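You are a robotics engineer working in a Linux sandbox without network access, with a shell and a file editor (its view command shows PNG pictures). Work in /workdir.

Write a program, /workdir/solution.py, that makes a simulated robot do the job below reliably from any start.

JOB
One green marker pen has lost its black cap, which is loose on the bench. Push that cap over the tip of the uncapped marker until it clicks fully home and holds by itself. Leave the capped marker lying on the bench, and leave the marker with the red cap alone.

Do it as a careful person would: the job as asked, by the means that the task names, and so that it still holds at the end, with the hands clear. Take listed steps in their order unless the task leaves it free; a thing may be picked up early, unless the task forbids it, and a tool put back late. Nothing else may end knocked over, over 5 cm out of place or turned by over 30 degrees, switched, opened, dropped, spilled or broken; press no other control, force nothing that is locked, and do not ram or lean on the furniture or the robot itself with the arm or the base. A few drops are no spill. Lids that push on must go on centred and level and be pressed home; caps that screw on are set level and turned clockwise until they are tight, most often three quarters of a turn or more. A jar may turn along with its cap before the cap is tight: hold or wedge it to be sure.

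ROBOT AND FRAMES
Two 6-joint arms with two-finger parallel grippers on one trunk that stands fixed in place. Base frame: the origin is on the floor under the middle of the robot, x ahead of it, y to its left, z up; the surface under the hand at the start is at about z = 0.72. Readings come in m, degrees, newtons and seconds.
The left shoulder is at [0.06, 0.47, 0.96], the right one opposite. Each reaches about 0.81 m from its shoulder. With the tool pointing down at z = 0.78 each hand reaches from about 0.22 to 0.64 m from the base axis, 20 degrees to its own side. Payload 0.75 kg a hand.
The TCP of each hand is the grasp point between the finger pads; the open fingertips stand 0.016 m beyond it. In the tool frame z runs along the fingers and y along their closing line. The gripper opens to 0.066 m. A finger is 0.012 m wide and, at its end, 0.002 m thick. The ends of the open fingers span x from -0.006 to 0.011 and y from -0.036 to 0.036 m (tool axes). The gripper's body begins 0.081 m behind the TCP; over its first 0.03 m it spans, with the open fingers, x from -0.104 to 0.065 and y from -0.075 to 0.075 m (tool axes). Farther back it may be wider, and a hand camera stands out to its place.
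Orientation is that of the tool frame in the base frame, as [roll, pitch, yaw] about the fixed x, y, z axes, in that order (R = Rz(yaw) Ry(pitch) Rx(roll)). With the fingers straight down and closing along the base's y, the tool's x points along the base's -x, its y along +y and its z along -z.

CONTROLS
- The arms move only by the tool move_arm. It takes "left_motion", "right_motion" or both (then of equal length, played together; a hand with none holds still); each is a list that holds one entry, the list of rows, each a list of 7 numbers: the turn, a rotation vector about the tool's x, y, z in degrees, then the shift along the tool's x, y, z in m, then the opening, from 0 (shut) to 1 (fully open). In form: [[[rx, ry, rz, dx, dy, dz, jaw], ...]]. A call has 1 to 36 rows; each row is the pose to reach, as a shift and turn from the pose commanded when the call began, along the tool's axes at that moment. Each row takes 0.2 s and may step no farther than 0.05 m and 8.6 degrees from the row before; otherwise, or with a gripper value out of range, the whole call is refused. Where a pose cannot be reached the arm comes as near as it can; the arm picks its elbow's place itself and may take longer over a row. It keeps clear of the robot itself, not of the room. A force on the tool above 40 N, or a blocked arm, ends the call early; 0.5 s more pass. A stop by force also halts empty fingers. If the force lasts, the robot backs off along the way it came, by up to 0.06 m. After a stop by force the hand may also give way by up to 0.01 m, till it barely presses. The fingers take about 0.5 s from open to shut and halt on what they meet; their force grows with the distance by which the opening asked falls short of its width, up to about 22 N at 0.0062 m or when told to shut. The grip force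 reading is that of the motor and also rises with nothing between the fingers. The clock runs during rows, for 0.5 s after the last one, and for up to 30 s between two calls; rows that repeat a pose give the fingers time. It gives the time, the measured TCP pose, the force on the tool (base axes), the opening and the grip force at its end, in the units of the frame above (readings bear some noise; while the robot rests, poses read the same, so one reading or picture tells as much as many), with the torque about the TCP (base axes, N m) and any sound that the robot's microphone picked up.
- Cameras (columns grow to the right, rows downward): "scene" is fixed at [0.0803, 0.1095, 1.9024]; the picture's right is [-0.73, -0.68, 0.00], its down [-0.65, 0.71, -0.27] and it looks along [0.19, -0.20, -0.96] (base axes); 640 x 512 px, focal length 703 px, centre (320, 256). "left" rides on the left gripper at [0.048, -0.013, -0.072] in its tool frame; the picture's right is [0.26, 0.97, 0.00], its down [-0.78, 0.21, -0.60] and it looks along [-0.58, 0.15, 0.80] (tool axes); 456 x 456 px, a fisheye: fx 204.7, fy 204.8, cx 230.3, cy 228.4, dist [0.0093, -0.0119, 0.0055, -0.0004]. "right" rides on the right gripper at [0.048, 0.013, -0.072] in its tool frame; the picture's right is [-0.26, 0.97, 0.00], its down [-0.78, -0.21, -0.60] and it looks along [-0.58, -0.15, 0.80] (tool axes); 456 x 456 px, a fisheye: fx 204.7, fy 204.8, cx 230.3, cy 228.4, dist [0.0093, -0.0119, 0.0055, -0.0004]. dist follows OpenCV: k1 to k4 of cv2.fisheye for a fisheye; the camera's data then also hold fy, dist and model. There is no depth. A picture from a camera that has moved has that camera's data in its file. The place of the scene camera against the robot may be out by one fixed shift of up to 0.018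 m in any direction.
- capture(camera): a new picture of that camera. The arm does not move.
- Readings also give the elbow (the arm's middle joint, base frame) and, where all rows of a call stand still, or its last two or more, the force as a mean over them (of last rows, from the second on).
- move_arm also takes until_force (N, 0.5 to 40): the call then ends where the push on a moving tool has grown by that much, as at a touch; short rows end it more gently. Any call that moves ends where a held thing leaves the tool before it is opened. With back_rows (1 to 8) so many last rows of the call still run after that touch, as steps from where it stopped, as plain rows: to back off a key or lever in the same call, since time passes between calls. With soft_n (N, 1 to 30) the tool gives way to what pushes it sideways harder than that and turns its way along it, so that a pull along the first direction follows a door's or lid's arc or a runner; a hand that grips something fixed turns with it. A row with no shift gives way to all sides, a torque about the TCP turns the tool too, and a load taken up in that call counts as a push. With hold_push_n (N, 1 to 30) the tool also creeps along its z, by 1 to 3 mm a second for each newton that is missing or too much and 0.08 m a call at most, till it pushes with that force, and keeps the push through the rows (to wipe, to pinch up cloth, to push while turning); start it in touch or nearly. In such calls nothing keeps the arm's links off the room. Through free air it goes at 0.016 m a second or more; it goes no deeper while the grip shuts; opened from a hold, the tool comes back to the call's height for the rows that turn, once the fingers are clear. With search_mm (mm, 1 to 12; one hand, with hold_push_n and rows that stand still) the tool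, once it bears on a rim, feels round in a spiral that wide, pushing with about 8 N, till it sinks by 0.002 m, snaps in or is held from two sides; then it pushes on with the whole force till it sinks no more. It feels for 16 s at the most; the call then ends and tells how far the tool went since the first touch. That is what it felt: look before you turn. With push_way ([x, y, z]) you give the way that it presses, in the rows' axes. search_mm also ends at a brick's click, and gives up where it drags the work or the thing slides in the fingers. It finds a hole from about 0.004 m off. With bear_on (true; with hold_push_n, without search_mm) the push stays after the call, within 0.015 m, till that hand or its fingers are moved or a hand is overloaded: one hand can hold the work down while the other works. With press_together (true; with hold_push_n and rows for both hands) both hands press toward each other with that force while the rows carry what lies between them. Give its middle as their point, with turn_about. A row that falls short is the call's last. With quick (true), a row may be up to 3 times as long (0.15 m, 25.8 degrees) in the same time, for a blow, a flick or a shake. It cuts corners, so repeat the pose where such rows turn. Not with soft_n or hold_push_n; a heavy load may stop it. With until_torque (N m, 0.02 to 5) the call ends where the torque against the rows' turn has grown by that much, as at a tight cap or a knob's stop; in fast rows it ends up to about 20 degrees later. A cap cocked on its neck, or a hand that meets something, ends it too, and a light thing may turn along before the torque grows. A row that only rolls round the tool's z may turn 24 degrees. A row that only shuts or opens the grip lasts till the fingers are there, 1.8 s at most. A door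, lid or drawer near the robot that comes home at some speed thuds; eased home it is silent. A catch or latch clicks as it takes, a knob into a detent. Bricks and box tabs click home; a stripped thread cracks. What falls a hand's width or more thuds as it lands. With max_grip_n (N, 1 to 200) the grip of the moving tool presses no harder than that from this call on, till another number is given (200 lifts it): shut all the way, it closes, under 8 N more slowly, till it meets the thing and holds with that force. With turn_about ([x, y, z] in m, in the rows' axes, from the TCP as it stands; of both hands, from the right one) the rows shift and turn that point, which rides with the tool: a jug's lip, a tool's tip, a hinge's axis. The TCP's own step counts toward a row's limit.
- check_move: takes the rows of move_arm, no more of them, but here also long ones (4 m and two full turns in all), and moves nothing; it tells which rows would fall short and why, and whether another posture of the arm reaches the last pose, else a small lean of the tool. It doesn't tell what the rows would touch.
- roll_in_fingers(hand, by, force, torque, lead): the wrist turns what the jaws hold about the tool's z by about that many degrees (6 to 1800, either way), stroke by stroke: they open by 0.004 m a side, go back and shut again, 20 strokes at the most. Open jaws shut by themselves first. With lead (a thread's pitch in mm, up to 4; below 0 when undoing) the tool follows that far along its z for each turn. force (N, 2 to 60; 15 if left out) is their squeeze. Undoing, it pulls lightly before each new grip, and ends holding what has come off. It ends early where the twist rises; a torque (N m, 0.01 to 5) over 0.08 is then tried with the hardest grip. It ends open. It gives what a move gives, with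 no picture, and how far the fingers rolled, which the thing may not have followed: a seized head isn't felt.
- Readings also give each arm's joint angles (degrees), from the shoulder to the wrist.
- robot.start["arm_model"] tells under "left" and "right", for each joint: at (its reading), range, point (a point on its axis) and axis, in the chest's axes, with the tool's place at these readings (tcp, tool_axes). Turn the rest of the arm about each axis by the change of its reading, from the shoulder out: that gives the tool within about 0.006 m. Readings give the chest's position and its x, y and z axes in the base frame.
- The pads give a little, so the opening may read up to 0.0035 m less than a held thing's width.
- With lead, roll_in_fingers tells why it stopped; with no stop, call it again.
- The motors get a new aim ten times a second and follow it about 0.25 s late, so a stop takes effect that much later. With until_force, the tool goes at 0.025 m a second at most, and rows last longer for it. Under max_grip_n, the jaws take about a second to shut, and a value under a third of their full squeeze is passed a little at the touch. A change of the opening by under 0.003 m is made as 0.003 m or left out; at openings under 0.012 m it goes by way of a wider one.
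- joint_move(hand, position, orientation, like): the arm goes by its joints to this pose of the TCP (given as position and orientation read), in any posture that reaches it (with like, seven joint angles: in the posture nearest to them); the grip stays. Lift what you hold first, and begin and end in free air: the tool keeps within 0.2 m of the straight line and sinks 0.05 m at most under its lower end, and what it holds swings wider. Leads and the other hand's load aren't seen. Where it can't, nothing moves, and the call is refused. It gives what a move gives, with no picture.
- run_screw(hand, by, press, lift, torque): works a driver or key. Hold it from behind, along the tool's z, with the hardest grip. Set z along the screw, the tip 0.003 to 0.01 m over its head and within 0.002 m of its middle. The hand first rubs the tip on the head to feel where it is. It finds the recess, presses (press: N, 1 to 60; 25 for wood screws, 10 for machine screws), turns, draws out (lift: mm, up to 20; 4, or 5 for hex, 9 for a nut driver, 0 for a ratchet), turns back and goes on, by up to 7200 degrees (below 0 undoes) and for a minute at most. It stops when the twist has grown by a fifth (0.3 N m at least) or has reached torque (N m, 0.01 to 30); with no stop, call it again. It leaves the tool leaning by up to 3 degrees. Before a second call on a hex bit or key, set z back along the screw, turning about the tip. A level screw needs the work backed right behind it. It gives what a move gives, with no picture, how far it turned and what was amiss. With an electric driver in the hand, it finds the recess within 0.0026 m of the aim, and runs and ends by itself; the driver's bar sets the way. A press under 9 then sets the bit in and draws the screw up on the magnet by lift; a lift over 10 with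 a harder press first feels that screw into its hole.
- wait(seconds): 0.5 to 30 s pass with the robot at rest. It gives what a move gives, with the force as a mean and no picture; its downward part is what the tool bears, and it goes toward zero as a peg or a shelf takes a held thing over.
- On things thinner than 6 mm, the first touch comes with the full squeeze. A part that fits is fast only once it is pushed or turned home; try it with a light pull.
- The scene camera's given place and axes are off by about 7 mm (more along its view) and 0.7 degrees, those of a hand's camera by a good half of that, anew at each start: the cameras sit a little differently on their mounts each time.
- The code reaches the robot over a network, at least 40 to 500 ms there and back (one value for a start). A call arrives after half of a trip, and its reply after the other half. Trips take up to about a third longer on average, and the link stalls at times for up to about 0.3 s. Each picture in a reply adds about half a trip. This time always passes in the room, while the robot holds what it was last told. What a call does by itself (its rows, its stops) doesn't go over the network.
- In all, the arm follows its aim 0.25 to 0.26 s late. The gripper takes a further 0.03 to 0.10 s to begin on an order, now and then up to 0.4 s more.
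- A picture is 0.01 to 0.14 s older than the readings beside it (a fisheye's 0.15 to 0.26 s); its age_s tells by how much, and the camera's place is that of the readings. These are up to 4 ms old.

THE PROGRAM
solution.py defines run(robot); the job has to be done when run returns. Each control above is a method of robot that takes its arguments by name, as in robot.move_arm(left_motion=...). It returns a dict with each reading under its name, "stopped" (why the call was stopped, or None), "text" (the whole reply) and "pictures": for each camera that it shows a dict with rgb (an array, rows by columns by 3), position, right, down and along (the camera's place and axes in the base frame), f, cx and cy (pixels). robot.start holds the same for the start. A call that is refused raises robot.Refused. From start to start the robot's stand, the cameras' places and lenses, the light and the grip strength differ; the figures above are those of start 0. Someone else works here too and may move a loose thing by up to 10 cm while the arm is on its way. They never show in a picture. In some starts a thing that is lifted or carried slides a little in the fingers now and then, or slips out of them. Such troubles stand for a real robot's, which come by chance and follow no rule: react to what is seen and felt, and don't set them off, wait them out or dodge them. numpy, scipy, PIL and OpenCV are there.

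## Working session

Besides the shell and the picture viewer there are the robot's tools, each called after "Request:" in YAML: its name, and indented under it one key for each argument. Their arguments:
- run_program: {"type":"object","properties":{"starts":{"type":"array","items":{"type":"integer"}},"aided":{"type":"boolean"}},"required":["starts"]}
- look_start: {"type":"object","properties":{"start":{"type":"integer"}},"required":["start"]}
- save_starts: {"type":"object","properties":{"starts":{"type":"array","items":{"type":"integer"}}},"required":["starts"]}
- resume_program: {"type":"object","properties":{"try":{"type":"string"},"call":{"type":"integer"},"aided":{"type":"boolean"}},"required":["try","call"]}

Start 0 reads:
time_s: 0.0
left_position: [0.3472, 0.0681, 0.9941]
left_orientation: [179.4, -0.4, 180.0]
left_force: [0.5, 0.3, -0.2]
left_ft_torque: [0.02, 0.03, 0.01]
left_opening: 0.066
left_grip_force: 0.0
left_joint angles: [54.5, 28.8, 0.0, 61.3, 0.0, 90.7, 54.4]
left_elbow: [0.1741, 0.3101, 1.1939]
right_position: [0.4225, -0.2711, 0.9574]
right_orientation: [-179.7, -0.6, -179.9]
right_force: [0.3, 1.1, 1.2]
right_ft_torque: [-0.01, -0.01, 0.01]
right_opening: 0.066
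right_grip_force: 0.0
right_joint angles: [28.7, 13.3, 0.0, 92.3, 0.1, 75.0, 28.5]
right_elbow: [0.1718, -0.4089, 1.2381]
chest position: [0.0, 0.0, 0.96]
chest axes: [[1.0, 0.0, 0.0], [0.0, 1.0, 0.0], [0.0, 0.0, 1.0]]
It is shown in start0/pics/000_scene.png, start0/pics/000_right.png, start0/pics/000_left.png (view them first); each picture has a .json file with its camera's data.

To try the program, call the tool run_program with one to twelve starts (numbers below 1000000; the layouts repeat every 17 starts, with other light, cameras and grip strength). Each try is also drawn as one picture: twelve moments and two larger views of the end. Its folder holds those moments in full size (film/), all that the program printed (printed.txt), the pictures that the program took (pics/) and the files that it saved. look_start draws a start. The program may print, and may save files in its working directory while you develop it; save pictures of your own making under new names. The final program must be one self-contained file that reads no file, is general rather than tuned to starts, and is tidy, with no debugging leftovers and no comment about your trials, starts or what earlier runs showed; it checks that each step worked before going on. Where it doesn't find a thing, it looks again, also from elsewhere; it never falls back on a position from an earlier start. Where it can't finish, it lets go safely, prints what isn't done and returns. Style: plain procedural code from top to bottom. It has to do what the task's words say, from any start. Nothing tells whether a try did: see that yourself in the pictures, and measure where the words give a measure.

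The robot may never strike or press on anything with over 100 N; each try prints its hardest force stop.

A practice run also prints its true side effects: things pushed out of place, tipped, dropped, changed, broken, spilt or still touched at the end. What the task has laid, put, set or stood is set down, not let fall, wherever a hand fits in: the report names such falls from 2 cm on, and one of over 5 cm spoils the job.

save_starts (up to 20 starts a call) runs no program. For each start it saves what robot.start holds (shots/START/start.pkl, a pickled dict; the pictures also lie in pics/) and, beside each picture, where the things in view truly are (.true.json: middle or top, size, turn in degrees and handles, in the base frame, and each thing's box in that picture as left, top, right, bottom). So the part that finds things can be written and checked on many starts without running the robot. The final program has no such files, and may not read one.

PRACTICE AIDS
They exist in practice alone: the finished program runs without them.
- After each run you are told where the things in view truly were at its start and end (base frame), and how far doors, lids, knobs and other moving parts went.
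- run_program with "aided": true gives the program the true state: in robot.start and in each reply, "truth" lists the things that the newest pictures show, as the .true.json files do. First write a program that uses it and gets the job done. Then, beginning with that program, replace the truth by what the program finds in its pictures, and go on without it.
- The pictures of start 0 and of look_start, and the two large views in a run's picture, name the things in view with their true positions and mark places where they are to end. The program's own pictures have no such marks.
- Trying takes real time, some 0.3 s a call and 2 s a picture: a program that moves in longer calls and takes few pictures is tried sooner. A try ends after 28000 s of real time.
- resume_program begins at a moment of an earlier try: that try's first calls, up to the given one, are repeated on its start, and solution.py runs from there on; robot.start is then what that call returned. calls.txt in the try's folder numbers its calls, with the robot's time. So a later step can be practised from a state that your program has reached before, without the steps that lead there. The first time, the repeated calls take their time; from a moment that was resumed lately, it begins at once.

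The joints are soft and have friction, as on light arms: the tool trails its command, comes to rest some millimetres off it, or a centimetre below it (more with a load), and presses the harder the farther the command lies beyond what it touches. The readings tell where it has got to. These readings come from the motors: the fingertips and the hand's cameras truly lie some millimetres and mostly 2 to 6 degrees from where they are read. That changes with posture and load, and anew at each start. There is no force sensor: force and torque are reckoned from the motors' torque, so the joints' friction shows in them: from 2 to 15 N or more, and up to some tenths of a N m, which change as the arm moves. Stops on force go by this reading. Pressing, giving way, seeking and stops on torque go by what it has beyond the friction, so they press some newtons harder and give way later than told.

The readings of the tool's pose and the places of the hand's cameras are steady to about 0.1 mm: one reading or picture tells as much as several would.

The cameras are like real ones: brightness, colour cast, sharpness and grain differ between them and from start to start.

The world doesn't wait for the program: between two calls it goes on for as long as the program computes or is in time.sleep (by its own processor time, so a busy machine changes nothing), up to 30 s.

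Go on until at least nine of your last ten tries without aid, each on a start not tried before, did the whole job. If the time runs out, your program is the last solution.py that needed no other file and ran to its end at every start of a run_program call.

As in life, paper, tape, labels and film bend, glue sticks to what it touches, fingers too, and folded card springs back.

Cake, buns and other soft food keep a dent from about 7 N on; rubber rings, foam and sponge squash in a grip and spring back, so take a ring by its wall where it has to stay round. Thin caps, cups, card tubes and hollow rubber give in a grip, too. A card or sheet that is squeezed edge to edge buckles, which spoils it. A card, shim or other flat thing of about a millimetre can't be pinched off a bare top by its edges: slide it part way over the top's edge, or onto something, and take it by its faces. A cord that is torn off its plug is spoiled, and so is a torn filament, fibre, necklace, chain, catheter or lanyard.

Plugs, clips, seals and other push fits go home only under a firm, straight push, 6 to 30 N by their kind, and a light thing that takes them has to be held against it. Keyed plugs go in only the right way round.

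```bash
cd /workdir; ls -laR . | head -50; cat start0/pics/*.json; nproc; python3 -c "import cv2, scipy, numpy; print(cv2.__version__, scipy.__version__, numpy.__version__)"
```

```text
.:
total 16
drwxr-xr-x  4 agent agent 4096 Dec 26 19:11 .
drwxr-xr-x 22 root  root  4096 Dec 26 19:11 ..
drwxr-xr-x  2 agent agent 4096 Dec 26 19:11 pics
drwxr-xr-x  3 agent agent 4096 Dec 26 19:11 start0

./pics:
total 8
drwxr-xr-x 2 agent agent 4096 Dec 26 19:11 .
drwxr-xr-x 4 agent agent 4096 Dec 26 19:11 ..

./start0:
total 12
drwxr-xr-x 3 agent agent 4096 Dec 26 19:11 .
drwxr-xr-x 4 agent agent 4096 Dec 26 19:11 ..
drwxr-xr-x 2 agent agent 4096 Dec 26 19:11 pics

./start0/pics:
total 1116
drwxr-xr-x 2 agent agent   4096 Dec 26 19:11 .
drwxr-xr-x 3 agent agent   4096 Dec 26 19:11 ..
-rw-r--r-- 1 agent agent    272 Jan  1  1970 000_left.json
-rw-r--r-- 1 agent agent 317126 Jan  1  1970 000_left.png
-rw-r--r-- 1 agent agent    278 Jan  1  1970 000_right.json
-rw-r--r-- 1 agent agent 311264 Jan  1  1970 000_right.png
-rw-r--r-- 1 agent agent    198 Jan  1  1970 000_scene.json
-rw-r--r-- 1 agent agent 487964 Jan  1  1970 000_scene.png
{"position": [0.2989, 0.0547, 1.0667], "right": [-0.2575, 0.9662, 0.0122], "down": [0.7786, 0.2, 0.5948], "along": [0.5723, 0.1626, -0.8038], "f": 204.7, "cx": 230.3, "cy": 228.4, "fy": 204.8, "dist": [0.0093, -0.0119, 0.0055, -0.0004], "model": "fisheye", "age_s": 0.153}{"position": [0.3743, -0.2576, 1.0303], "right": [0.2532, 0.9674, -0.0072], "down": [0.7825, -0.2005, 0.5895], "along": [0.5689, -0.1549, -0.8077], "f": 204.7, "cx": 230.3, "cy": 228.4, "fy": 204.8, "dist": [0.0093, -0.0119, 0.0055, -0.0004], "model": "fisheye", "age_s": 0.256}{"position": [0.0803, 0.1095, 1.9024], "right": [-0.7347, -0.6784, 0.0], "down": [-0.6526, 0.7068, -0.2731], "along":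 [0.1852, -0.2006, -0.962], "f": 703.4, "cx": 320.0, "cy": 256.0, "age_s": 0.094}2
4.12.0 1.16.1 2.3.5
```

View /workdir/start0/pics/000_scene.png

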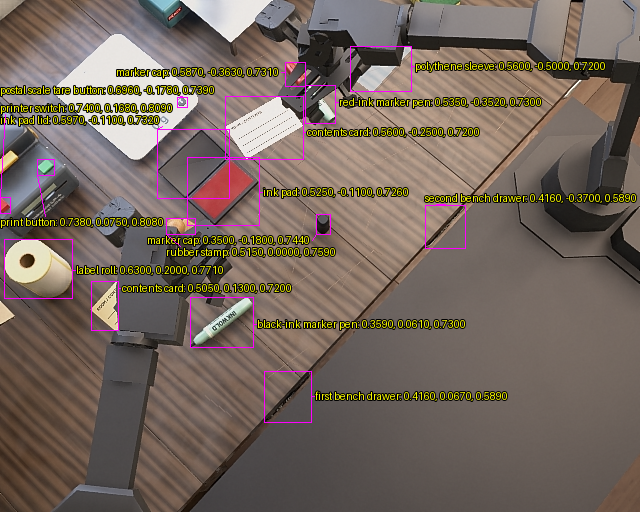

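View /workdir/start0/pics/000_right.png

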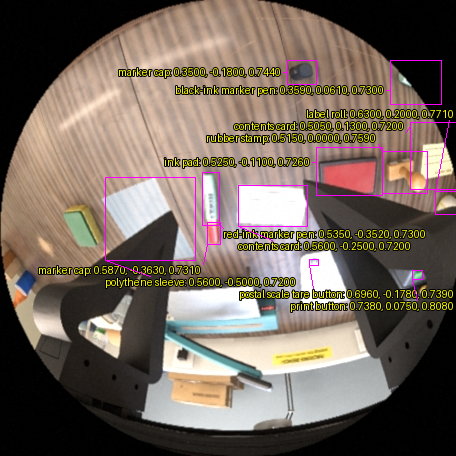

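View /workdir/start0/pics/000_left.png

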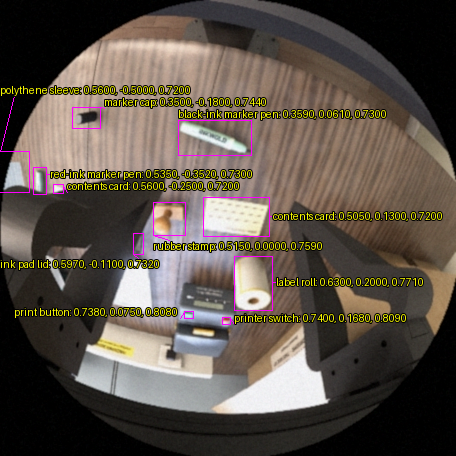

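Request:
save_starts:
  starts: [0,1,2,3,4,5,6,7,8,9,10,11,12,13,14,15,16]

```text
shots/0: start.pkl, pics/000_scene.true.json, pics/000_right.true.json, pics/000_left.true.json
shots/1: start.pkl, pics/000_scene.true.json, pics/000_right.true.json, pics/000_left.true.json
shots/2: start.pkl, pics/000_scene.true.json, pics/000_right.true.json, pics/000_left.true.json
shots/3: start.pkl, pics/000_scene.true.json, pics/000_right.true.json, pics/000_left.true.json
shots/4: start.pkl, pics/000_scene.true.json, pics/000_right.true.json, pics/000_left.true.json
shots/5: start.pkl, pics/000_scene.true.json, pics/000_right.true.json, pics/000_left.true.json
shots/6: start.pkl, pics/000_scene.true.json, pics/000_right.true.json, pics/000_left.true.json
shots/7: start.pkl, pics/000_scene.true.json, pics/000_right.true.json, pics/000_left.true.json
shots/8: start.pkl, pics/000_scene.true.json, pics/000_right.true.json, pics/000_left.true.json
shots/9: start.pkl, pics/000_scene.true.json, pics/000_right.true.json, pics/000_left.true.json
shots/10: start.pkl, pics/000_scene.true.json, pics/000_right.true.json, pics/000_left.true.json
shots/11: start.pkl, pics/000_scene.true.json, pics/000_right.true.json, pics/000_left.true.json
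shots/12: start.pkl, pics/000_scene.true.json, pics/000_right.true.json, pics/000_left.true.json
shots/13: start.pkl, pics/000_scene.true.json, pics/000_right.true.json, pics/000_left.true.json
shots/14: start.pkl, pics/000_scene.true.json, pics/000_right.true.json, pics/000_left.true.json
shots/15: start.pkl, pics/000_scene.true.json, pics/000_right.true.json, pics/000_left.true.json
shots/16: start.pkl, pics/000_scene.true.json, pics/000_right.true.json, pics/000_left.true.json
```

```bash
cd /workdir; ls shots/0 shots/0/pics; cat shots/0/pics/000_scene.true.json; python3 -c "
import pickle
d=pickle.load(open('shots/0/start.pkl','rb'))
for k,v in d.items():
    if k=='pictures':
        for c,p in v.items(): print(c,{a:(b if a!='rgb' else b.shape) for a,b in p.items()})
    else: print(k,repr(v))
"
```

```text
shots/0:
pics
start.pkl

shots/0/pics:
000_left.json
000_left.png
000_left.true.json
000_right.json
000_right.png
000_right.true.json
000_scene.json
000_scene.png
000_scene.true.json
{"time_s": 0.0, "things": [{"name": "black-ink marker pen", "centre": [0.359, 0.061, 0.73], "size": [0.02, 0.02, 0.123], "yaw": -53.0, "tilt": 90, "foot_top_z": [0.72, 0.74], "box": [190, 297, 253, 347]}, {"name": "marker cap", "centre": [0.35, -0.18, 0.744], "size": [0.021, 0.021, 0.048], "yaw": -90.0, "tilt": 0, "foot_top_z": [0.72, 0.767], "box": [316, 214, 330, 234]}, {"name": "red-ink marker pen", "centre": [0.535, -0.352, 0.73], "size": [0.02, 0.02, 0.123], "yaw": 168.0, "tilt": 90, "foot_top_z": [0.72, 0.74], "box": [305, 85, 335, 123]}, {"name": "contents card", "centre": [0.56, -0.25, 0.72], "size": [0.12, 0.075, 0.001], "yaw": -104.0, "tilt": 0, "foot_top_z": [0.72, 0.721], "box": [225, 96, 303, 159]}, {"name": "marker cap", "centre": [0.587, -0.363, 0.731], "size": [0.021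, 0.021, 0.048], "yaw": 168.0, "tilt": 90, "foot_top_z": [0.72, 0.741], "box": [285, 62, 305, 86]}, {"name": "ink pad", "centre": [0.525, -0.11, 0.726], "size": [0.11, 0.07, 0.012], "yaw": -90.0, "tilt": 0, "foot_top_z": [0.72, 0.732], "box": [187, 157, 259, 225]}, {"name": "rubber stamp", "centre": [0.515, 0.0, 0.759], "size": [0.062, 0.032, 0.078], "yaw": -82.0, "tilt": 0, "foot_top_z": [0.72, 0.798], "handles": [[0.515, 0.0, 0.781]], "box": [166, 218, 195, 234]}, {"name": "contents card", "centre": [0.505, 0.13, 0.72], "size": [0.12, 0.075, 0.001], "yaw": -86.0, "tilt": 0, "foot_top_z": [0.72, 0.721], "box": [91, 281, 118, 330]}, {"name": "ink pad lid", "centre": [0.597, -0.11, 0.732], "handles": [[0.631, -0.11, 0.738]], "moves": "turns", "axis": [0.0, 1.0, 0.0], "pivot": [0.561, -0.11, 0.73], "now": 170.0, "shut_open": [0.0, 175.0], "box": [157, 129, 229, 198]}, {"name": "polythene sleeve", "centre": [0.56, -0.5, 0.72], "corners": [[0.659, -0.565, 0.72], [0.651, -0.425, 0.72], [0.461, -0.435, 0.72], [0.469, -0.575, 0.72]], "top_z": 0.72, "own_corners": [[0.461, -0.435, 0.72], [0.469, -0.575, 0.72], [0.659, -0.565, 0.72], [0.651, -0.425, 0.72]], "lies_open": 1.0, "box": [350, 46, 411, 91]}, {"name": "postal scale tare button", "centre": [0.696, -0.178, 0.739], "handles": [[0.696, -0.178, 0.741]], "moves": "slides", "axis": [0.0, 0.0, -1.0], "now": -0.0, "shut_open": [0.0, 0.002], "box": [177, 97, 187, 107]}, {"name": "second bench drawer", "centre": [0.416, -0.37, 0.589], "handles": [[0.206, -0.37, 0.608]], "moves": "slides", "axis": [-1.0, 0.0, 0.0], "now": 0.0, "shut_open": [0.0, 0.32], "box": [425, 205, 465, 248]}, {"name": "label roll", "centre": [0.63, 0.2, 0.771], "size": [0.072, 0.072, 0.102], "yaw": -90.0, "tilt": 0, "foot_top_z": [0.72, 0.822], "box": [4, 239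, 72, 298]}, {"name": "first bench drawer", "centre": [0.416, 0.067, 0.589], "handles": [[0.206, 0.068, 0.608]], "moves": "slides", "axis": [-1.0, 0.0, 0.0], "now": 0.0, "shut_open": [0.0, 0.32], "box": [264, 371, 311, 422]}, {"name": "print button", "centre": [0.738, 0.075, 0.808], "moves": "slides", "axis": [0.0, 0.0, -1.0], "now": -0.0, "shut_open": [0.0, 0.003], "box": [37, 159, 54, 175]}, {"name": "printer switch", "centre": [0.74, 0.168, 0.809], "moves": "turns", "axis": [0.0, -1.0, 0.0], "pivot": [0.74, 0.168, 0.807], "now": -10.0, "shut_open": [-10.0, 10.0], "box": [0, 197, 10, 213]}]}stopped None
text 'time_s: 0.0\nleft_position: [0.3472, 0.0681, 0.9941]\nleft_orientation: [179.4, -0.4, 180.0]\nleft_force: [0.5, 0.3, -0.2]\nleft_ft_torque: [0.02, 0.03, 0.01]\nleft_opening: 0.066\nleft_grip_force: 0.0\nleft_joint angles: [54.5, 28.8, 0.0, 61.3, 0.0, 90.7, 54.4]\nleft_elbow: [0.1741, 0.3101, 1.1939]\nright_position: [0.4225, -0.2711, 0.9574]\nright_orientation: [-179.7, -0.6, -179.9]\nright_force: [0.3, 1.1, 1.2]\nright_ft_torque: [-0.01, -0.01, 0.01]\nright_opening: 0.066\nright_grip_force: 0.0\nright_joint angles: [28.7, 13.3, 0.0, 92.3, 0.1, 75.0, 28.5]\nright_elbow: [0.1718, -0.4089, 1.2381]\nchest position: [0.0, 0.0, 0.96]\nchest axes: [[1.0, 0.0, 0.0], [0.0, 1.0, 0.0], [0.0, 0.0, 1.0]]'
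time_s 0.0
left_position [0.3472, 0.0681, 0.9941]
left_orientation [179.4, -0.4, 180.0]
left_force [0.5, 0.3, -0.2]
left_ft_torque [0.02, 0.03, 0.01]
left_opening 0.066
left_grip_force 0.0
left_joint angles [54.5, 28.8, 0.0, 61.3, 0.0, 90.7, 54.4]
left_elbow [0.1741, 0.3101, 1.1939]
right_position [0.4225, -0.2711, 0.9574]
right_orientation [-179.7, -0.6, -179.9]
right_force [0.3, 1.1, 1.2]
right_ft_torque [-0.01, -0.01, 0.01]
right_opening 0.066
right_grip_force 0.0
right_joint angles [28.7, 13.3, 0.0, 92.3, 0.1, 75.0, 28.5]
right_elbow [0.1718, -0.4089, 1.2381]
chest position [0.0, 0.0, 0.96]
chest axes [[1.0, 0.0, 0.0], [0.0, 1.0, 0.0], [0.0, 0.0, 1.0]]
scene {'position': array([0.0803, 0.1095, 1.9024]), 'right': array([-0.7347, -0.6784,  0.    ]), 'down': array([-0.6526,  0.7068, -0.2731]), 'along': array([ 0.1852, -0.2006, -0.962 ]), 'f': 703.4, 'cx': 320.0, 'cy': 256.0, 'age_s': 0.094, 'rgb': (512, 640, 3)}
right {'position': array([ 0.3743, -0.2576,  1.0303]), 'right': array([ 0.2532,  0.9674, -0.0072]), 'down': array([ 0.7825, -0.2005,  0.5895]), 'along': array([ 0.5689, -0.1549, -0.8077]), 'f': 204.7, 'cx': 230.3, 'cy': 228.4, 'fy': 204.8, 'dist': array([ 0.0093, -0.0119,  0.0055, -0.0004]), 'model': 'fisheye', 'age_s': 0.256, 'rgb': (456, 456, 3)}
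left {'position': array([0.2989, 0.0547, 1.0667]), 'right': array([-0.2575,  0.9662,  0.0122]), 'down': array([0.7786, 0.2   , 0.5948]), 'along': array([ 0.5723,  0.1626, -0.8038]), 'f': 204.7, 'cx': 230.3, 'cy': 228.4, 'fy': 204.8, 'dist': array([ 0.0093, -0.0119,  0.0055, -0.0004]), 'model': 'fisheye', 'age_s': 0.153, 'rgb': (456, 456, 3)}
arm_model {'left': {'at': [54.48, 28.8, 0.0, 61.29, -0.04, 90.67, 54.44], 'range': [[-175.0, 175.0], [-104.0, 70.0], [0.0, 0.0], [2.0, 178.0], [-175.0, 175.0], [-105.0, 126.0], [-175.0, 175.0]], 'point': [[0.06, 0.47, -0.048], [0.06, 0.47, 0.0], [0.06, 0.47, 0.0], [0.1743, 0.3099, 0.2342], [0.2905, 0.1471, 0.2339], [0.3486, 0.0657, 0.2338], [0.3479, 0.0669, 0.129]], 'axis': [[0.0, 0.0, -1.0], [0.8139, 0.581, 0.0], [0.0, 0.0, 0.0], [0.8139, 0.581, 0.0], [-0.581, 0.8139, 0.0015], [0.8139, 0.581, 0.0007], [0.0071, -0.0111, 0.9999]], 'slides': [False, False, False, False, False, False, False], 'tcp': [0.3473, 0.068, 0.034], 'tool_axes': [[-1.0, -0.0003, 0.0063], [-0.0002, 0.9999, 0.0111], [-0.0063, 0.0111, -0.9999]]}, 'right': {'at': [28.71, 13.35, 0.0, 92.35, 0.1, 75.03, 28.55], 'range': [[-175.0, 175.0], [-104.0, 70.0], [0.0, 0.0], [2.0, 178.0], [-175.0, 175.0], [-105.0, 126.0], [-175.0, 175.0]], 'point': [[0.06, -0.47, -0.0481], [0.06, -0.47, 0.0], [0.06, -0.47, 0.0], [0.1716, -0.4089, 0.2781], [0.3404, -0.3164, 0.224], [0.4249, -0.2702, 0.197], [0.4236, -0.2707, 0.0923]], 'axis': [[0.0, 0.0, 1.0], [-0.4803, 0.8771, 0.0], [0.0, 0.0, 0.0], [-0.4803, 0.8771, 0.0], [0.8444, 0.4624, -0.2705], [-0.4799, 0.8773, 0.0016], [-0.0119, -0.0046, -0.9999]], 'slides': [False, False, False, False, False, False, False], 'tcp': [0.4226, -0.2711, -0.0027], 'tool_axes': [[-0.9999, -0.0015, 0.0111], [-0.0016, 1.0, -0.0046], [-0.0111, -0.0046, -0.9999]]}}
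```

```bash
cd /workdir; python3 -c "
import json,pickle
for s in range(17):
    seen={}
    for c in ['scene','left','right']:
        t=json.load(open(f'shots/{s}/pics/000_{c}.true.json'))
        t=t if isinstance(t,list) else t.get('things',t)
        for o in t:
            if 'marker' in o['name']:
                k=(o['name'],str({a:b for a,b in o.items() if a not in('box','name')}))
                seen.setdefault(k,[]).append(c)
    d=pickle.load(open(f'shots/{s}/start.pkl','rb'))
    print(s,d['left_position'],d['right_position'],d['pictures']['scene']['position'])
    for k,v in seen.items(): print('   ',k,v)
"
```

```text
0 [0.3472, 0.0681, 0.9941] [0.4225, -0.2711, 0.9574] [0.0803 0.1095 1.9024]
    ('black-ink marker pen', "{'centre': [0.359, 0.061, 0.73], 'size': [0.02, 0.02, 0.123], 'yaw': -53.0, 'tilt': 90, 'foot_top_z': [0.72, 0.74]}") ['scene', 'left', 'right']
    ('marker cap', "{'centre': [0.35, -0.18, 0.744], 'size': [0.021, 0.021, 0.048], 'yaw': -90.0, 'tilt': 0, 'foot_top_z': [0.72, 0.767]}") ['scene', 'left', 'right']
    ('red-ink marker pen', "{'centre': [0.535, -0.352, 0.73], 'size': [0.02, 0.02, 0.123], 'yaw': 168.0, 'tilt': 90, 'foot_top_z': [0.72, 0.74]}") ['scene', 'left', 'right']
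    ('marker cap', "{'centre': [0.587, -0.363, 0.731], 'size': [0.021, 0.021, 0.048], 'yaw': 168.0, 'tilt': 90, 'foot_top_z': [0.72, 0.741]}") ['scene', 'left', 'right']
1 [0.375, 0.1847, 0.9438] [0.4012, -0.1171, 0.9496] [0.1298 0.0811 1.5672]
    ('black-ink marker pen', "{'centre': [0.359, 0.161, 0.73], 'size': [0.02, 0.02, 0.123], 'yaw': -53.0, 'tilt': 90, 'foot_top_z': [0.72, 0.74]}") ['scene', 'left', 'right']
    ('marker cap', "{'centre': [0.35, -0.08, 0.744], 'size': [0.021, 0.021, 0.048], 'yaw': -90.0, 'tilt': 0, 'foot_top_z': [0.72, 0.767]}") ['scene', 'left', 'right']
    ('red-ink marker pen', "{'centre': [0.535, -0.252, 0.73], 'size': [0.02, 0.02, 0.123], 'yaw': 168.0, 'tilt': 90, 'foot_top_z': [0.72, 0.74]}") ['scene', 'left', 'right']
    ('marker cap', "{'centre': [0.587, -0.263, 0.731], 'size': [0.021, 0.021, 0.048], 'yaw': 168.0, 'tilt': 90, 'foot_top_z': [0.72, 0.741]}") ['scene', 'left', 'right']
2 [0.3246, 0.1422, 1.0188] [0.3805, -0.1732, 0.946] [0.1203 0.1007 1.556 ]
    ('black-ink marker pen', "{'centre': [0.359, 0.111, 0.73], 'size': [0.02, 0.02, 0.123], 'yaw': -53.0, 'tilt': 90, 'foot_top_z': [0.72, 0.74]}") ['scene', 'left', 'right']
    ('marker cap', "{'centre': [0.35, -0.13, 0.744], 'size': [0.021, 0.021, 0.048], 'yaw': -90.0, 'tilt': 0, 'foot_top_z': [0.72, 0.767]}") ['scene', 'left', 'right']
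    ('red-ink marker pen', "{'centre': [0.535, -0.302, 0.73], 'size': [0.02, 0.02, 0.123], 'yaw': 168.0, 'tilt': 90, 'foot_top_z': [0.72, 0.74]}") ['scene', 'left', 'right']
    ('marker cap', "{'centre': [0.587, -0.313, 0.731], 'size': [0.021, 0.021, 0.048], 'yaw': 168.0, 'tilt': 90, 'foot_top_z': [0.72, 0.741]}") ['scene', 'left', 'right']
3 [0.4079, 0.0915, 0.9595] [0.3908, -0.2122, 0.9433] [ 0.149  -0.2138  1.536 ]
    ('black-ink marker pen', "{'centre': [0.359, 0.061, 0.73], 'size': [0.02, 0.02, 0.123], 'yaw': -53.0, 'tilt': 90, 'foot_top_z': [0.72, 0.74]}") ['scene', 'left', 'right']
    ('marker cap', "{'centre': [0.35, -0.18, 0.744], 'size': [0.021, 0.021, 0.048], 'yaw': -90.0, 'tilt': 0, 'foot_top_z': [0.72, 0.767]}") ['scene', 'left', 'right']
    ('red-ink marker pen', "{'centre': [0.535, -0.352, 0.73], 'size': [0.02, 0.02, 0.123], 'yaw': 168.0, 'tilt': 90, 'foot_top_z': [0.72, 0.74]}") ['scene', 'left', 'right']
    ('marker cap', "{'centre': [0.587, -0.363, 0.731], 'size': [0.021, 0.021, 0.048], 'yaw': 168.0, 'tilt': 90, 'foot_top_z': [0.72, 0.741]}") ['scene', 'left', 'right']
4 [0.3776, 0.1802, 1.0136] [0.3874, -0.1569, 0.9476] [ 0.1447 -0.0407  1.5719]
    ('black-ink marker pen', "{'centre': [0.359, 0.161, 0.73], 'size': [0.02, 0.02, 0.123], 'yaw': -53.0, 'tilt': 90, 'foot_top_z': [0.72, 0.74]}") ['scene', 'left', 'right']
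    ('marker cap', "{'centre': [0.35, -0.08, 0.744], 'size': [0.021, 0.021, 0.048], 'yaw': -90.0, 'tilt': 0, 'foot_top_z': [0.72, 0.767]}") ['scene', 'left', 'right']
    ('red-ink marker pen', "{'centre': [0.535, -0.252, 0.73], 'size': [0.02, 0.02, 0.123], 'yaw': 168.0, 'tilt': 90, 'foot_top_z': [0.72, 0.74]}") ['scene', 'left', 'right']
    ('marker cap', "{'centre': [0.587, -0.263, 0.731], 'size': [0.021, 0.021, 0.048], 'yaw': 168.0, 'tilt': 90, 'foot_top_z': [0.72, 0.741]}") ['scene', 'left', 'right']
5 [0.3348, 0.1154, 0.9982] [0.3906, -0.1498, 0.9822] [0.1483 0.0234 1.5599]
    ('black-ink marker pen', "{'centre': [0.359, 0.111, 0.73], 'size': [0.02, 0.02, 0.123], 'yaw': -53.0, 'tilt': 90, 'foot_top_z': [0.72, 0.74]}") ['scene', 'left', 'right']
    ('marker cap', "{'centre': [0.35, -0.13, 0.744], 'size': [0.021, 0.021, 0.048], 'yaw': -90.0, 'tilt': 0, 'foot_top_z': [0.72, 0.767]}") ['scene', 'left', 'right']
    ('red-ink marker pen', "{'centre': [0.535, -0.302, 0.73], 'size': [0.02, 0.02, 0.123], 'yaw': 168.0, 'tilt': 90, 'foot_top_z': [0.72, 0.74]}") ['scene', 'left', 'right']
    ('marker cap', "{'centre': [0.587, -0.313, 0.731], 'size': [0.021, 0.021, 0.048], 'yaw': 168.0, 'tilt': 90, 'foot_top_z': [0.72, 0.741]}") ['scene', 'left', 'right']
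6 [0.4044, 0.1068, 0.9453] [0.3899, -0.2373, 1.0111] [0.0954 0.0577 1.5488]
    ('black-ink marker pen', "{'centre': [0.359, 0.061, 0.73], 'size': [0.02, 0.02, 0.123], 'yaw': -53.0, 'tilt': 90, 'foot_top_z': [0.72, 0.74]}") ['scene', 'left', 'right']
    ('marker cap', "{'centre': [0.35, -0.18, 0.744], 'size': [0.021, 0.021, 0.048], 'yaw': -90.0, 'tilt': 0, 'foot_top_z': [0.72, 0.767]}") ['scene', 'left', 'right']
    ('red-ink marker pen', "{'centre': [0.535, -0.352, 0.73], 'size': [0.02, 0.02, 0.123], 'yaw': 168.0, 'tilt': 90, 'foot_top_z': [0.72, 0.74]}") ['scene', 'left', 'right']
    ('marker cap', "{'centre': [0.587, -0.363, 0.731], 'size': [0.021, 0.021, 0.048], 'yaw': 168.0, 'tilt': 90, 'foot_top_z': [0.72, 0.741]}") ['scene', 'left', 'right']
7 [0.381, 0.1728, 0.9974] [0.399, -0.1233, 0.9649] [0.0561 0.0762 1.5492]
    ('black-ink marker pen', "{'centre': [0.359, 0.161, 0.73], 'size': [0.02, 0.02, 0.123], 'yaw': -53.0, 'tilt': 90, 'foot_top_z': [0.72, 0.74]}") ['scene', 'left', 'right']
    ('marker cap', "{'centre': [0.35, -0.08, 0.744], 'size': [0.021, 0.021, 0.048], 'yaw': -90.0, 'tilt': 0, 'foot_top_z': [0.72, 0.767]}") ['scene', 'left', 'right']
    ('red-ink marker pen', "{'centre': [0.535, -0.252, 0.73], 'size': [0.02, 0.02, 0.123], 'yaw': 168.0, 'tilt': 90, 'foot_top_z': [0.72, 0.74]}") ['scene', 'left', 'right']
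    ('marker cap', "{'centre': [0.587, -0.263, 0.731], 'size': [0.021, 0.021, 0.048], 'yaw': 168.0, 'tilt': 90, 'foot_top_z': [0.72, 0.741]}") ['scene', 'left', 'right']
8 [0.3891, 0.1524, 0.9511] [0.3206, -0.1515, 1.0481] [ 0.0879 -0.0284  1.5465]
    ('black-ink marker pen', "{'centre': [0.359, 0.111, 0.73], 'size': [0.02, 0.02, 0.123], 'yaw': -53.0, 'tilt': 90, 'foot_top_z': [0.72, 0.74]}") ['scene', 'left', 'right']
    ('marker cap', "{'centre': [0.35, -0.13, 0.744], 'size': [0.021, 0.021, 0.048], 'yaw': -90.0, 'tilt': 0, 'foot_top_z': [0.72, 0.767]}") ['scene', 'left', 'right']
    ('red-ink marker pen', "{'centre': [0.535, -0.302, 0.73], 'size': [0.02, 0.02, 0.123], 'yaw': 168.0, 'tilt': 90, 'foot_top_z': [0.72, 0.74]}") ['scene', 'left', 'right']
    ('marker cap', "{'centre': [0.587, -0.313, 0.731], 'size': [0.021, 0.021, 0.048], 'yaw': 168.0, 'tilt': 90, 'foot_top_z': [0.72, 0.741]}") ['scene', 'left', 'right']
9 [0.4021, 0.1149, 0.9479] [0.4384, -0.27, 0.9948] [ 0.1641 -0.0983  1.5896]
    ('black-ink marker pen', "{'centre': [0.359, 0.061, 0.73], 'size': [0.02, 0.02, 0.123], 'yaw': -53.0, 'tilt': 90, 'foot_top_z': [0.72, 0.74]}") ['scene', 'left', 'right']
    ('marker cap', "{'centre': [0.35, -0.18, 0.744], 'size': [0.021, 0.021, 0.048], 'yaw': -90.0, 'tilt': 0, 'foot_top_z': [0.72, 0.767]}") ['scene', 'left', 'right']
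    ('red-ink marker pen', "{'centre': [0.535, -0.352, 0.73], 'size': [0.02, 0.02, 0.123], 'yaw': 168.0, 'tilt': 90, 'foot_top_z': [0.72, 0.74]}") ['scene', 'left', 'right']
    ('marker cap', "{'centre': [0.587, -0.363, 0.731], 'size': [0.021, 0.021, 0.048], 'yaw': 168.0, 'tilt': 90, 'foot_top_z': [0.72, 0.741]}") ['scene', 'left', 'right']
10 [0.436, 0.2434, 0.9677] [0.283, -0.0598, 0.9178] [0.3121 0.3087 1.5503]
    ('black-ink marker pen', "{'centre': [0.359, 0.161, 0.73], 'size': [0.02, 0.02, 0.123], 'yaw': -53.0, 'tilt': 90, 'foot_top_z': [0.72, 0.74]}") ['scene', 'left', 'right']
    ('marker cap', "{'centre': [0.35, -0.08, 0.744], 'size': [0.021, 0.021, 0.048], 'yaw': -90.0, 'tilt': 0, 'foot_top_z': [0.72, 0.767]}") ['scene', 'left', 'right']
    ('red-ink marker pen', "{'centre': [0.535, -0.252, 0.73], 'size': [0.02, 0.02, 0.123], 'yaw': 168.0, 'tilt': 90, 'foot_top_z': [0.72, 0.74]}") ['scene', 'left', 'right']
    ('marker cap', "{'centre': [0.587, -0.263, 0.731], 'size': [0.021, 0.021, 0.048], 'yaw': 168.0, 'tilt': 90, 'foot_top_z': [0.72, 0.741]}") ['scene', 'left', 'right']
11 [0.3963, 0.1339, 0.9647] [0.327, -0.1362, 0.99] [0.0642 0.0867 1.5387]
    ('black-ink marker pen', "{'centre': [0.359, 0.111, 0.73], 'size': [0.02, 0.02, 0.123], 'yaw': -53.0, 'tilt': 90, 'foot_top_z': [0.72, 0.74]}") ['scene', 'left', 'right']
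    ('marker cap', "{'centre': [0.35, -0.13, 0.744], 'size': [0.021, 0.021, 0.048], 'yaw': -90.0, 'tilt': 0, 'foot_top_z': [0.72, 0.767]}") ['scene', 'left', 'right']
    ('red-ink marker pen', "{'centre': [0.535, -0.302, 0.73], 'size': [0.02, 0.02, 0.123], 'yaw': 168.0, 'tilt': 90, 'foot_top_z': [0.72, 0.74]}") ['scene', 'left', 'right']
    ('marker cap', "{'centre': [0.587, -0.313, 0.731], 'size': [0.021, 0.021, 0.048], 'yaw': 168.0, 'tilt': 90, 'foot_top_z': [0.72, 0.741]}") ['scene', 'left', 'right']
12 [0.3215, 0.148, 1.0393] [0.3311, -0.1251, 1.0003] [ 0.1161 -0.1436  1.5373]
    ('black-ink marker pen', "{'centre': [0.359, 0.111, 0.73], 'size': [0.02, 0.02, 0.123], 'yaw': -53.0, 'tilt': 90, 'foot_top_z': [0.72, 0.74]}") ['scene', 'left', 'right']
    ('marker cap', "{'centre': [0.35, -0.13, 0.744], 'size': [0.021, 0.021, 0.048], 'yaw': -90.0, 'tilt': 0, 'foot_top_z': [0.72, 0.767]}") ['scene', 'left', 'right']
    ('red-ink marker pen', "{'centre': [0.535, -0.302, 0.73], 'size': [0.02, 0.02, 0.123], 'yaw': 168.0, 'tilt': 90, 'foot_top_z': [0.72, 0.74]}") ['scene', 'left', 'right']
    ('marker cap', "{'centre': [0.587, -0.313, 0.731], 'size': [0.021, 0.021, 0.048], 'yaw': 168.0, 'tilt': 90, 'foot_top_z': [0.72, 0.741]}") ['scene', 'left', 'right']
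13 [0.3801, 0.1744, 1.0001] [0.3636, -0.2069, 1.0469] [ 0.0269 -0.1444  1.5479]
    ('black-ink marker pen', "{'centre': [0.359, 0.111, 0.73], 'size': [0.02, 0.02, 0.123], 'yaw': -53.0, 'tilt': 90, 'foot_top_z': [0.72, 0.74]}") ['scene', 'left', 'right']
    ('marker cap', "{'centre': [0.35, -0.13, 0.744], 'size': [0.021, 0.021, 0.048], 'yaw': -90.0, 'tilt': 0, 'foot_top_z': [0.72, 0.767]}") ['scene', 'left', 'right']
    ('red-ink marker pen', "{'centre': [0.535, -0.302, 0.73], 'size': [0.02, 0.02, 0.123], 'yaw': 168.0, 'tilt': 90, 'foot_top_z': [0.72, 0.74]}") ['scene', 'left', 'right']
    ('marker cap', "{'centre': [0.587, -0.313, 0.731], 'size': [0.021, 0.021, 0.048], 'yaw': 168.0, 'tilt': 90, 'foot_top_z': [0.72, 0.741]}") ['scene', 'left', 'right']
14 [0.3347, 0.1173, 1.0238] [0.3769, -0.1798, 0.9639] [ 0.0746 -0.1616  1.538 ]
    ('black-ink marker pen', "{'centre': [0.359, 0.111, 0.73], 'size': [0.02, 0.02, 0.123], 'yaw': -53.0, 'tilt': 90, 'foot_top_z': [0.72, 0.74]}") ['scene', 'left', 'right']
    ('marker cap', "{'centre': [0.35, -0.13, 0.744], 'size': [0.021, 0.021, 0.048], 'yaw': -90.0, 'tilt': 0, 'foot_top_z': [0.72, 0.767]}") ['scene', 'left', 'right']
    ('red-ink marker pen', "{'centre': [0.535, -0.302, 0.73], 'size': [0.02, 0.02, 0.123], 'yaw': 168.0, 'tilt': 90, 'foot_top_z': [0.72, 0.74]}") ['scene', 'left', 'right']
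    ('marker cap', "{'centre': [0.587, -0.313, 0.731], 'size': [0.021, 0.021, 0.048], 'yaw': 168.0, 'tilt': 90, 'foot_top_z': [0.72, 0.741]}") ['scene', 'left', 'right']
15 [0.3357, 0.1142, 1.0072] [0.3721, -0.1901, 1.03] [ 0.1544 -0.1726  1.5548]
    ('black-ink marker pen', "{'centre': [0.359, 0.111, 0.73], 'size': [0.02, 0.02, 0.123], 'yaw': -53.0, 'tilt': 90, 'foot_top_z': [0.72, 0.74]}") ['scene', 'left', 'right']
    ('marker cap', "{'centre': [0.35, -0.13, 0.744], 'size': [0.021, 0.021, 0.048], 'yaw': -90.0, 'tilt': 0, 'foot_top_z': [0.72, 0.767]}") ['scene', 'left', 'right']
    ('red-ink marker pen', "{'centre': [0.535, -0.302, 0.73], 'size': [0.02, 0.02, 0.123], 'yaw': 168.0, 'tilt': 90, 'foot_top_z': [0.72, 0.74]}") ['scene', 'left', 'right']
    ('marker cap', "{'centre': [0.587, -0.313, 0.731], 'size': [0.021, 0.021, 0.048], 'yaw': 168.0, 'tilt': 90, 'foot_top_z': [0.72, 0.741]}") ['scene', 'left', 'right']
16 [0.4009, 0.1185, 0.9624] [0.3871, -0.1575, 0.9528] [ 0.1307 -0.1485  1.5393]
    ('black-ink marker pen', "{'centre': [0.359, 0.111, 0.73], 'size': [0.02, 0.02, 0.123], 'yaw': -53.0, 'tilt': 90, 'foot_top_z': [0.72, 0.74]}") ['scene', 'left', 'right']
    ('marker cap', "{'centre': [0.35, -0.13, 0.744], 'size': [0.021, 0.021, 0.048], 'yaw': -90.0, 'tilt': 0, 'foot_top_z': [0.72, 0.767]}") ['scene', 'left', 'right']
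    ('red-ink marker pen', "{'centre': [0.535, -0.302, 0.73], 'size': [0.02, 0.02, 0.123], 'yaw': 168.0, 'tilt': 90, 'foot_top_z': [0.72, 0.74]}") ['scene', 'left', 'right']
    ('marker cap', "{'centre': [0.587, -0.313, 0.731], 'size': [0.021, 0.021, 0.048], 'yaw': 168.0, 'tilt': 90, 'foot_top_z': [0.72, 0.741]}") ['scene', 'left', 'right']
```

```bash
cd /workdir; mkdir -p view; python3 -c "
import pickle, numpy as np
from PIL import Image
for c in ['scene','left','right']:
    ims=[pickle.load(open(f'shots/{s}/start.pkl','rb'))['pictures'][c]['rgb'] for s in range(17)]
    print(set(i.shape for i in ims))
    H=max(i.shape[0] for i in ims);W=max(i.shape[1] for i in ims)
    for k,sel in enumerate([range(0,9),range(9,17)]):
        M=np.zeros((3*H,3*W,3),np.uint8)
        for j,s in enumerate(sel):
            i=ims[s];M[(j//3)*H:(j//3)*H+i.shape[0],(j%3)*W:(j%3)*W+i.shape[1]]=i
        Image.fromarray(M).save(f'view/all_{c}_{k}.png')
"
```

```text
{(512, 640, 3)}
{(456, 456, 3)}
{(456, 456, 3)}
```

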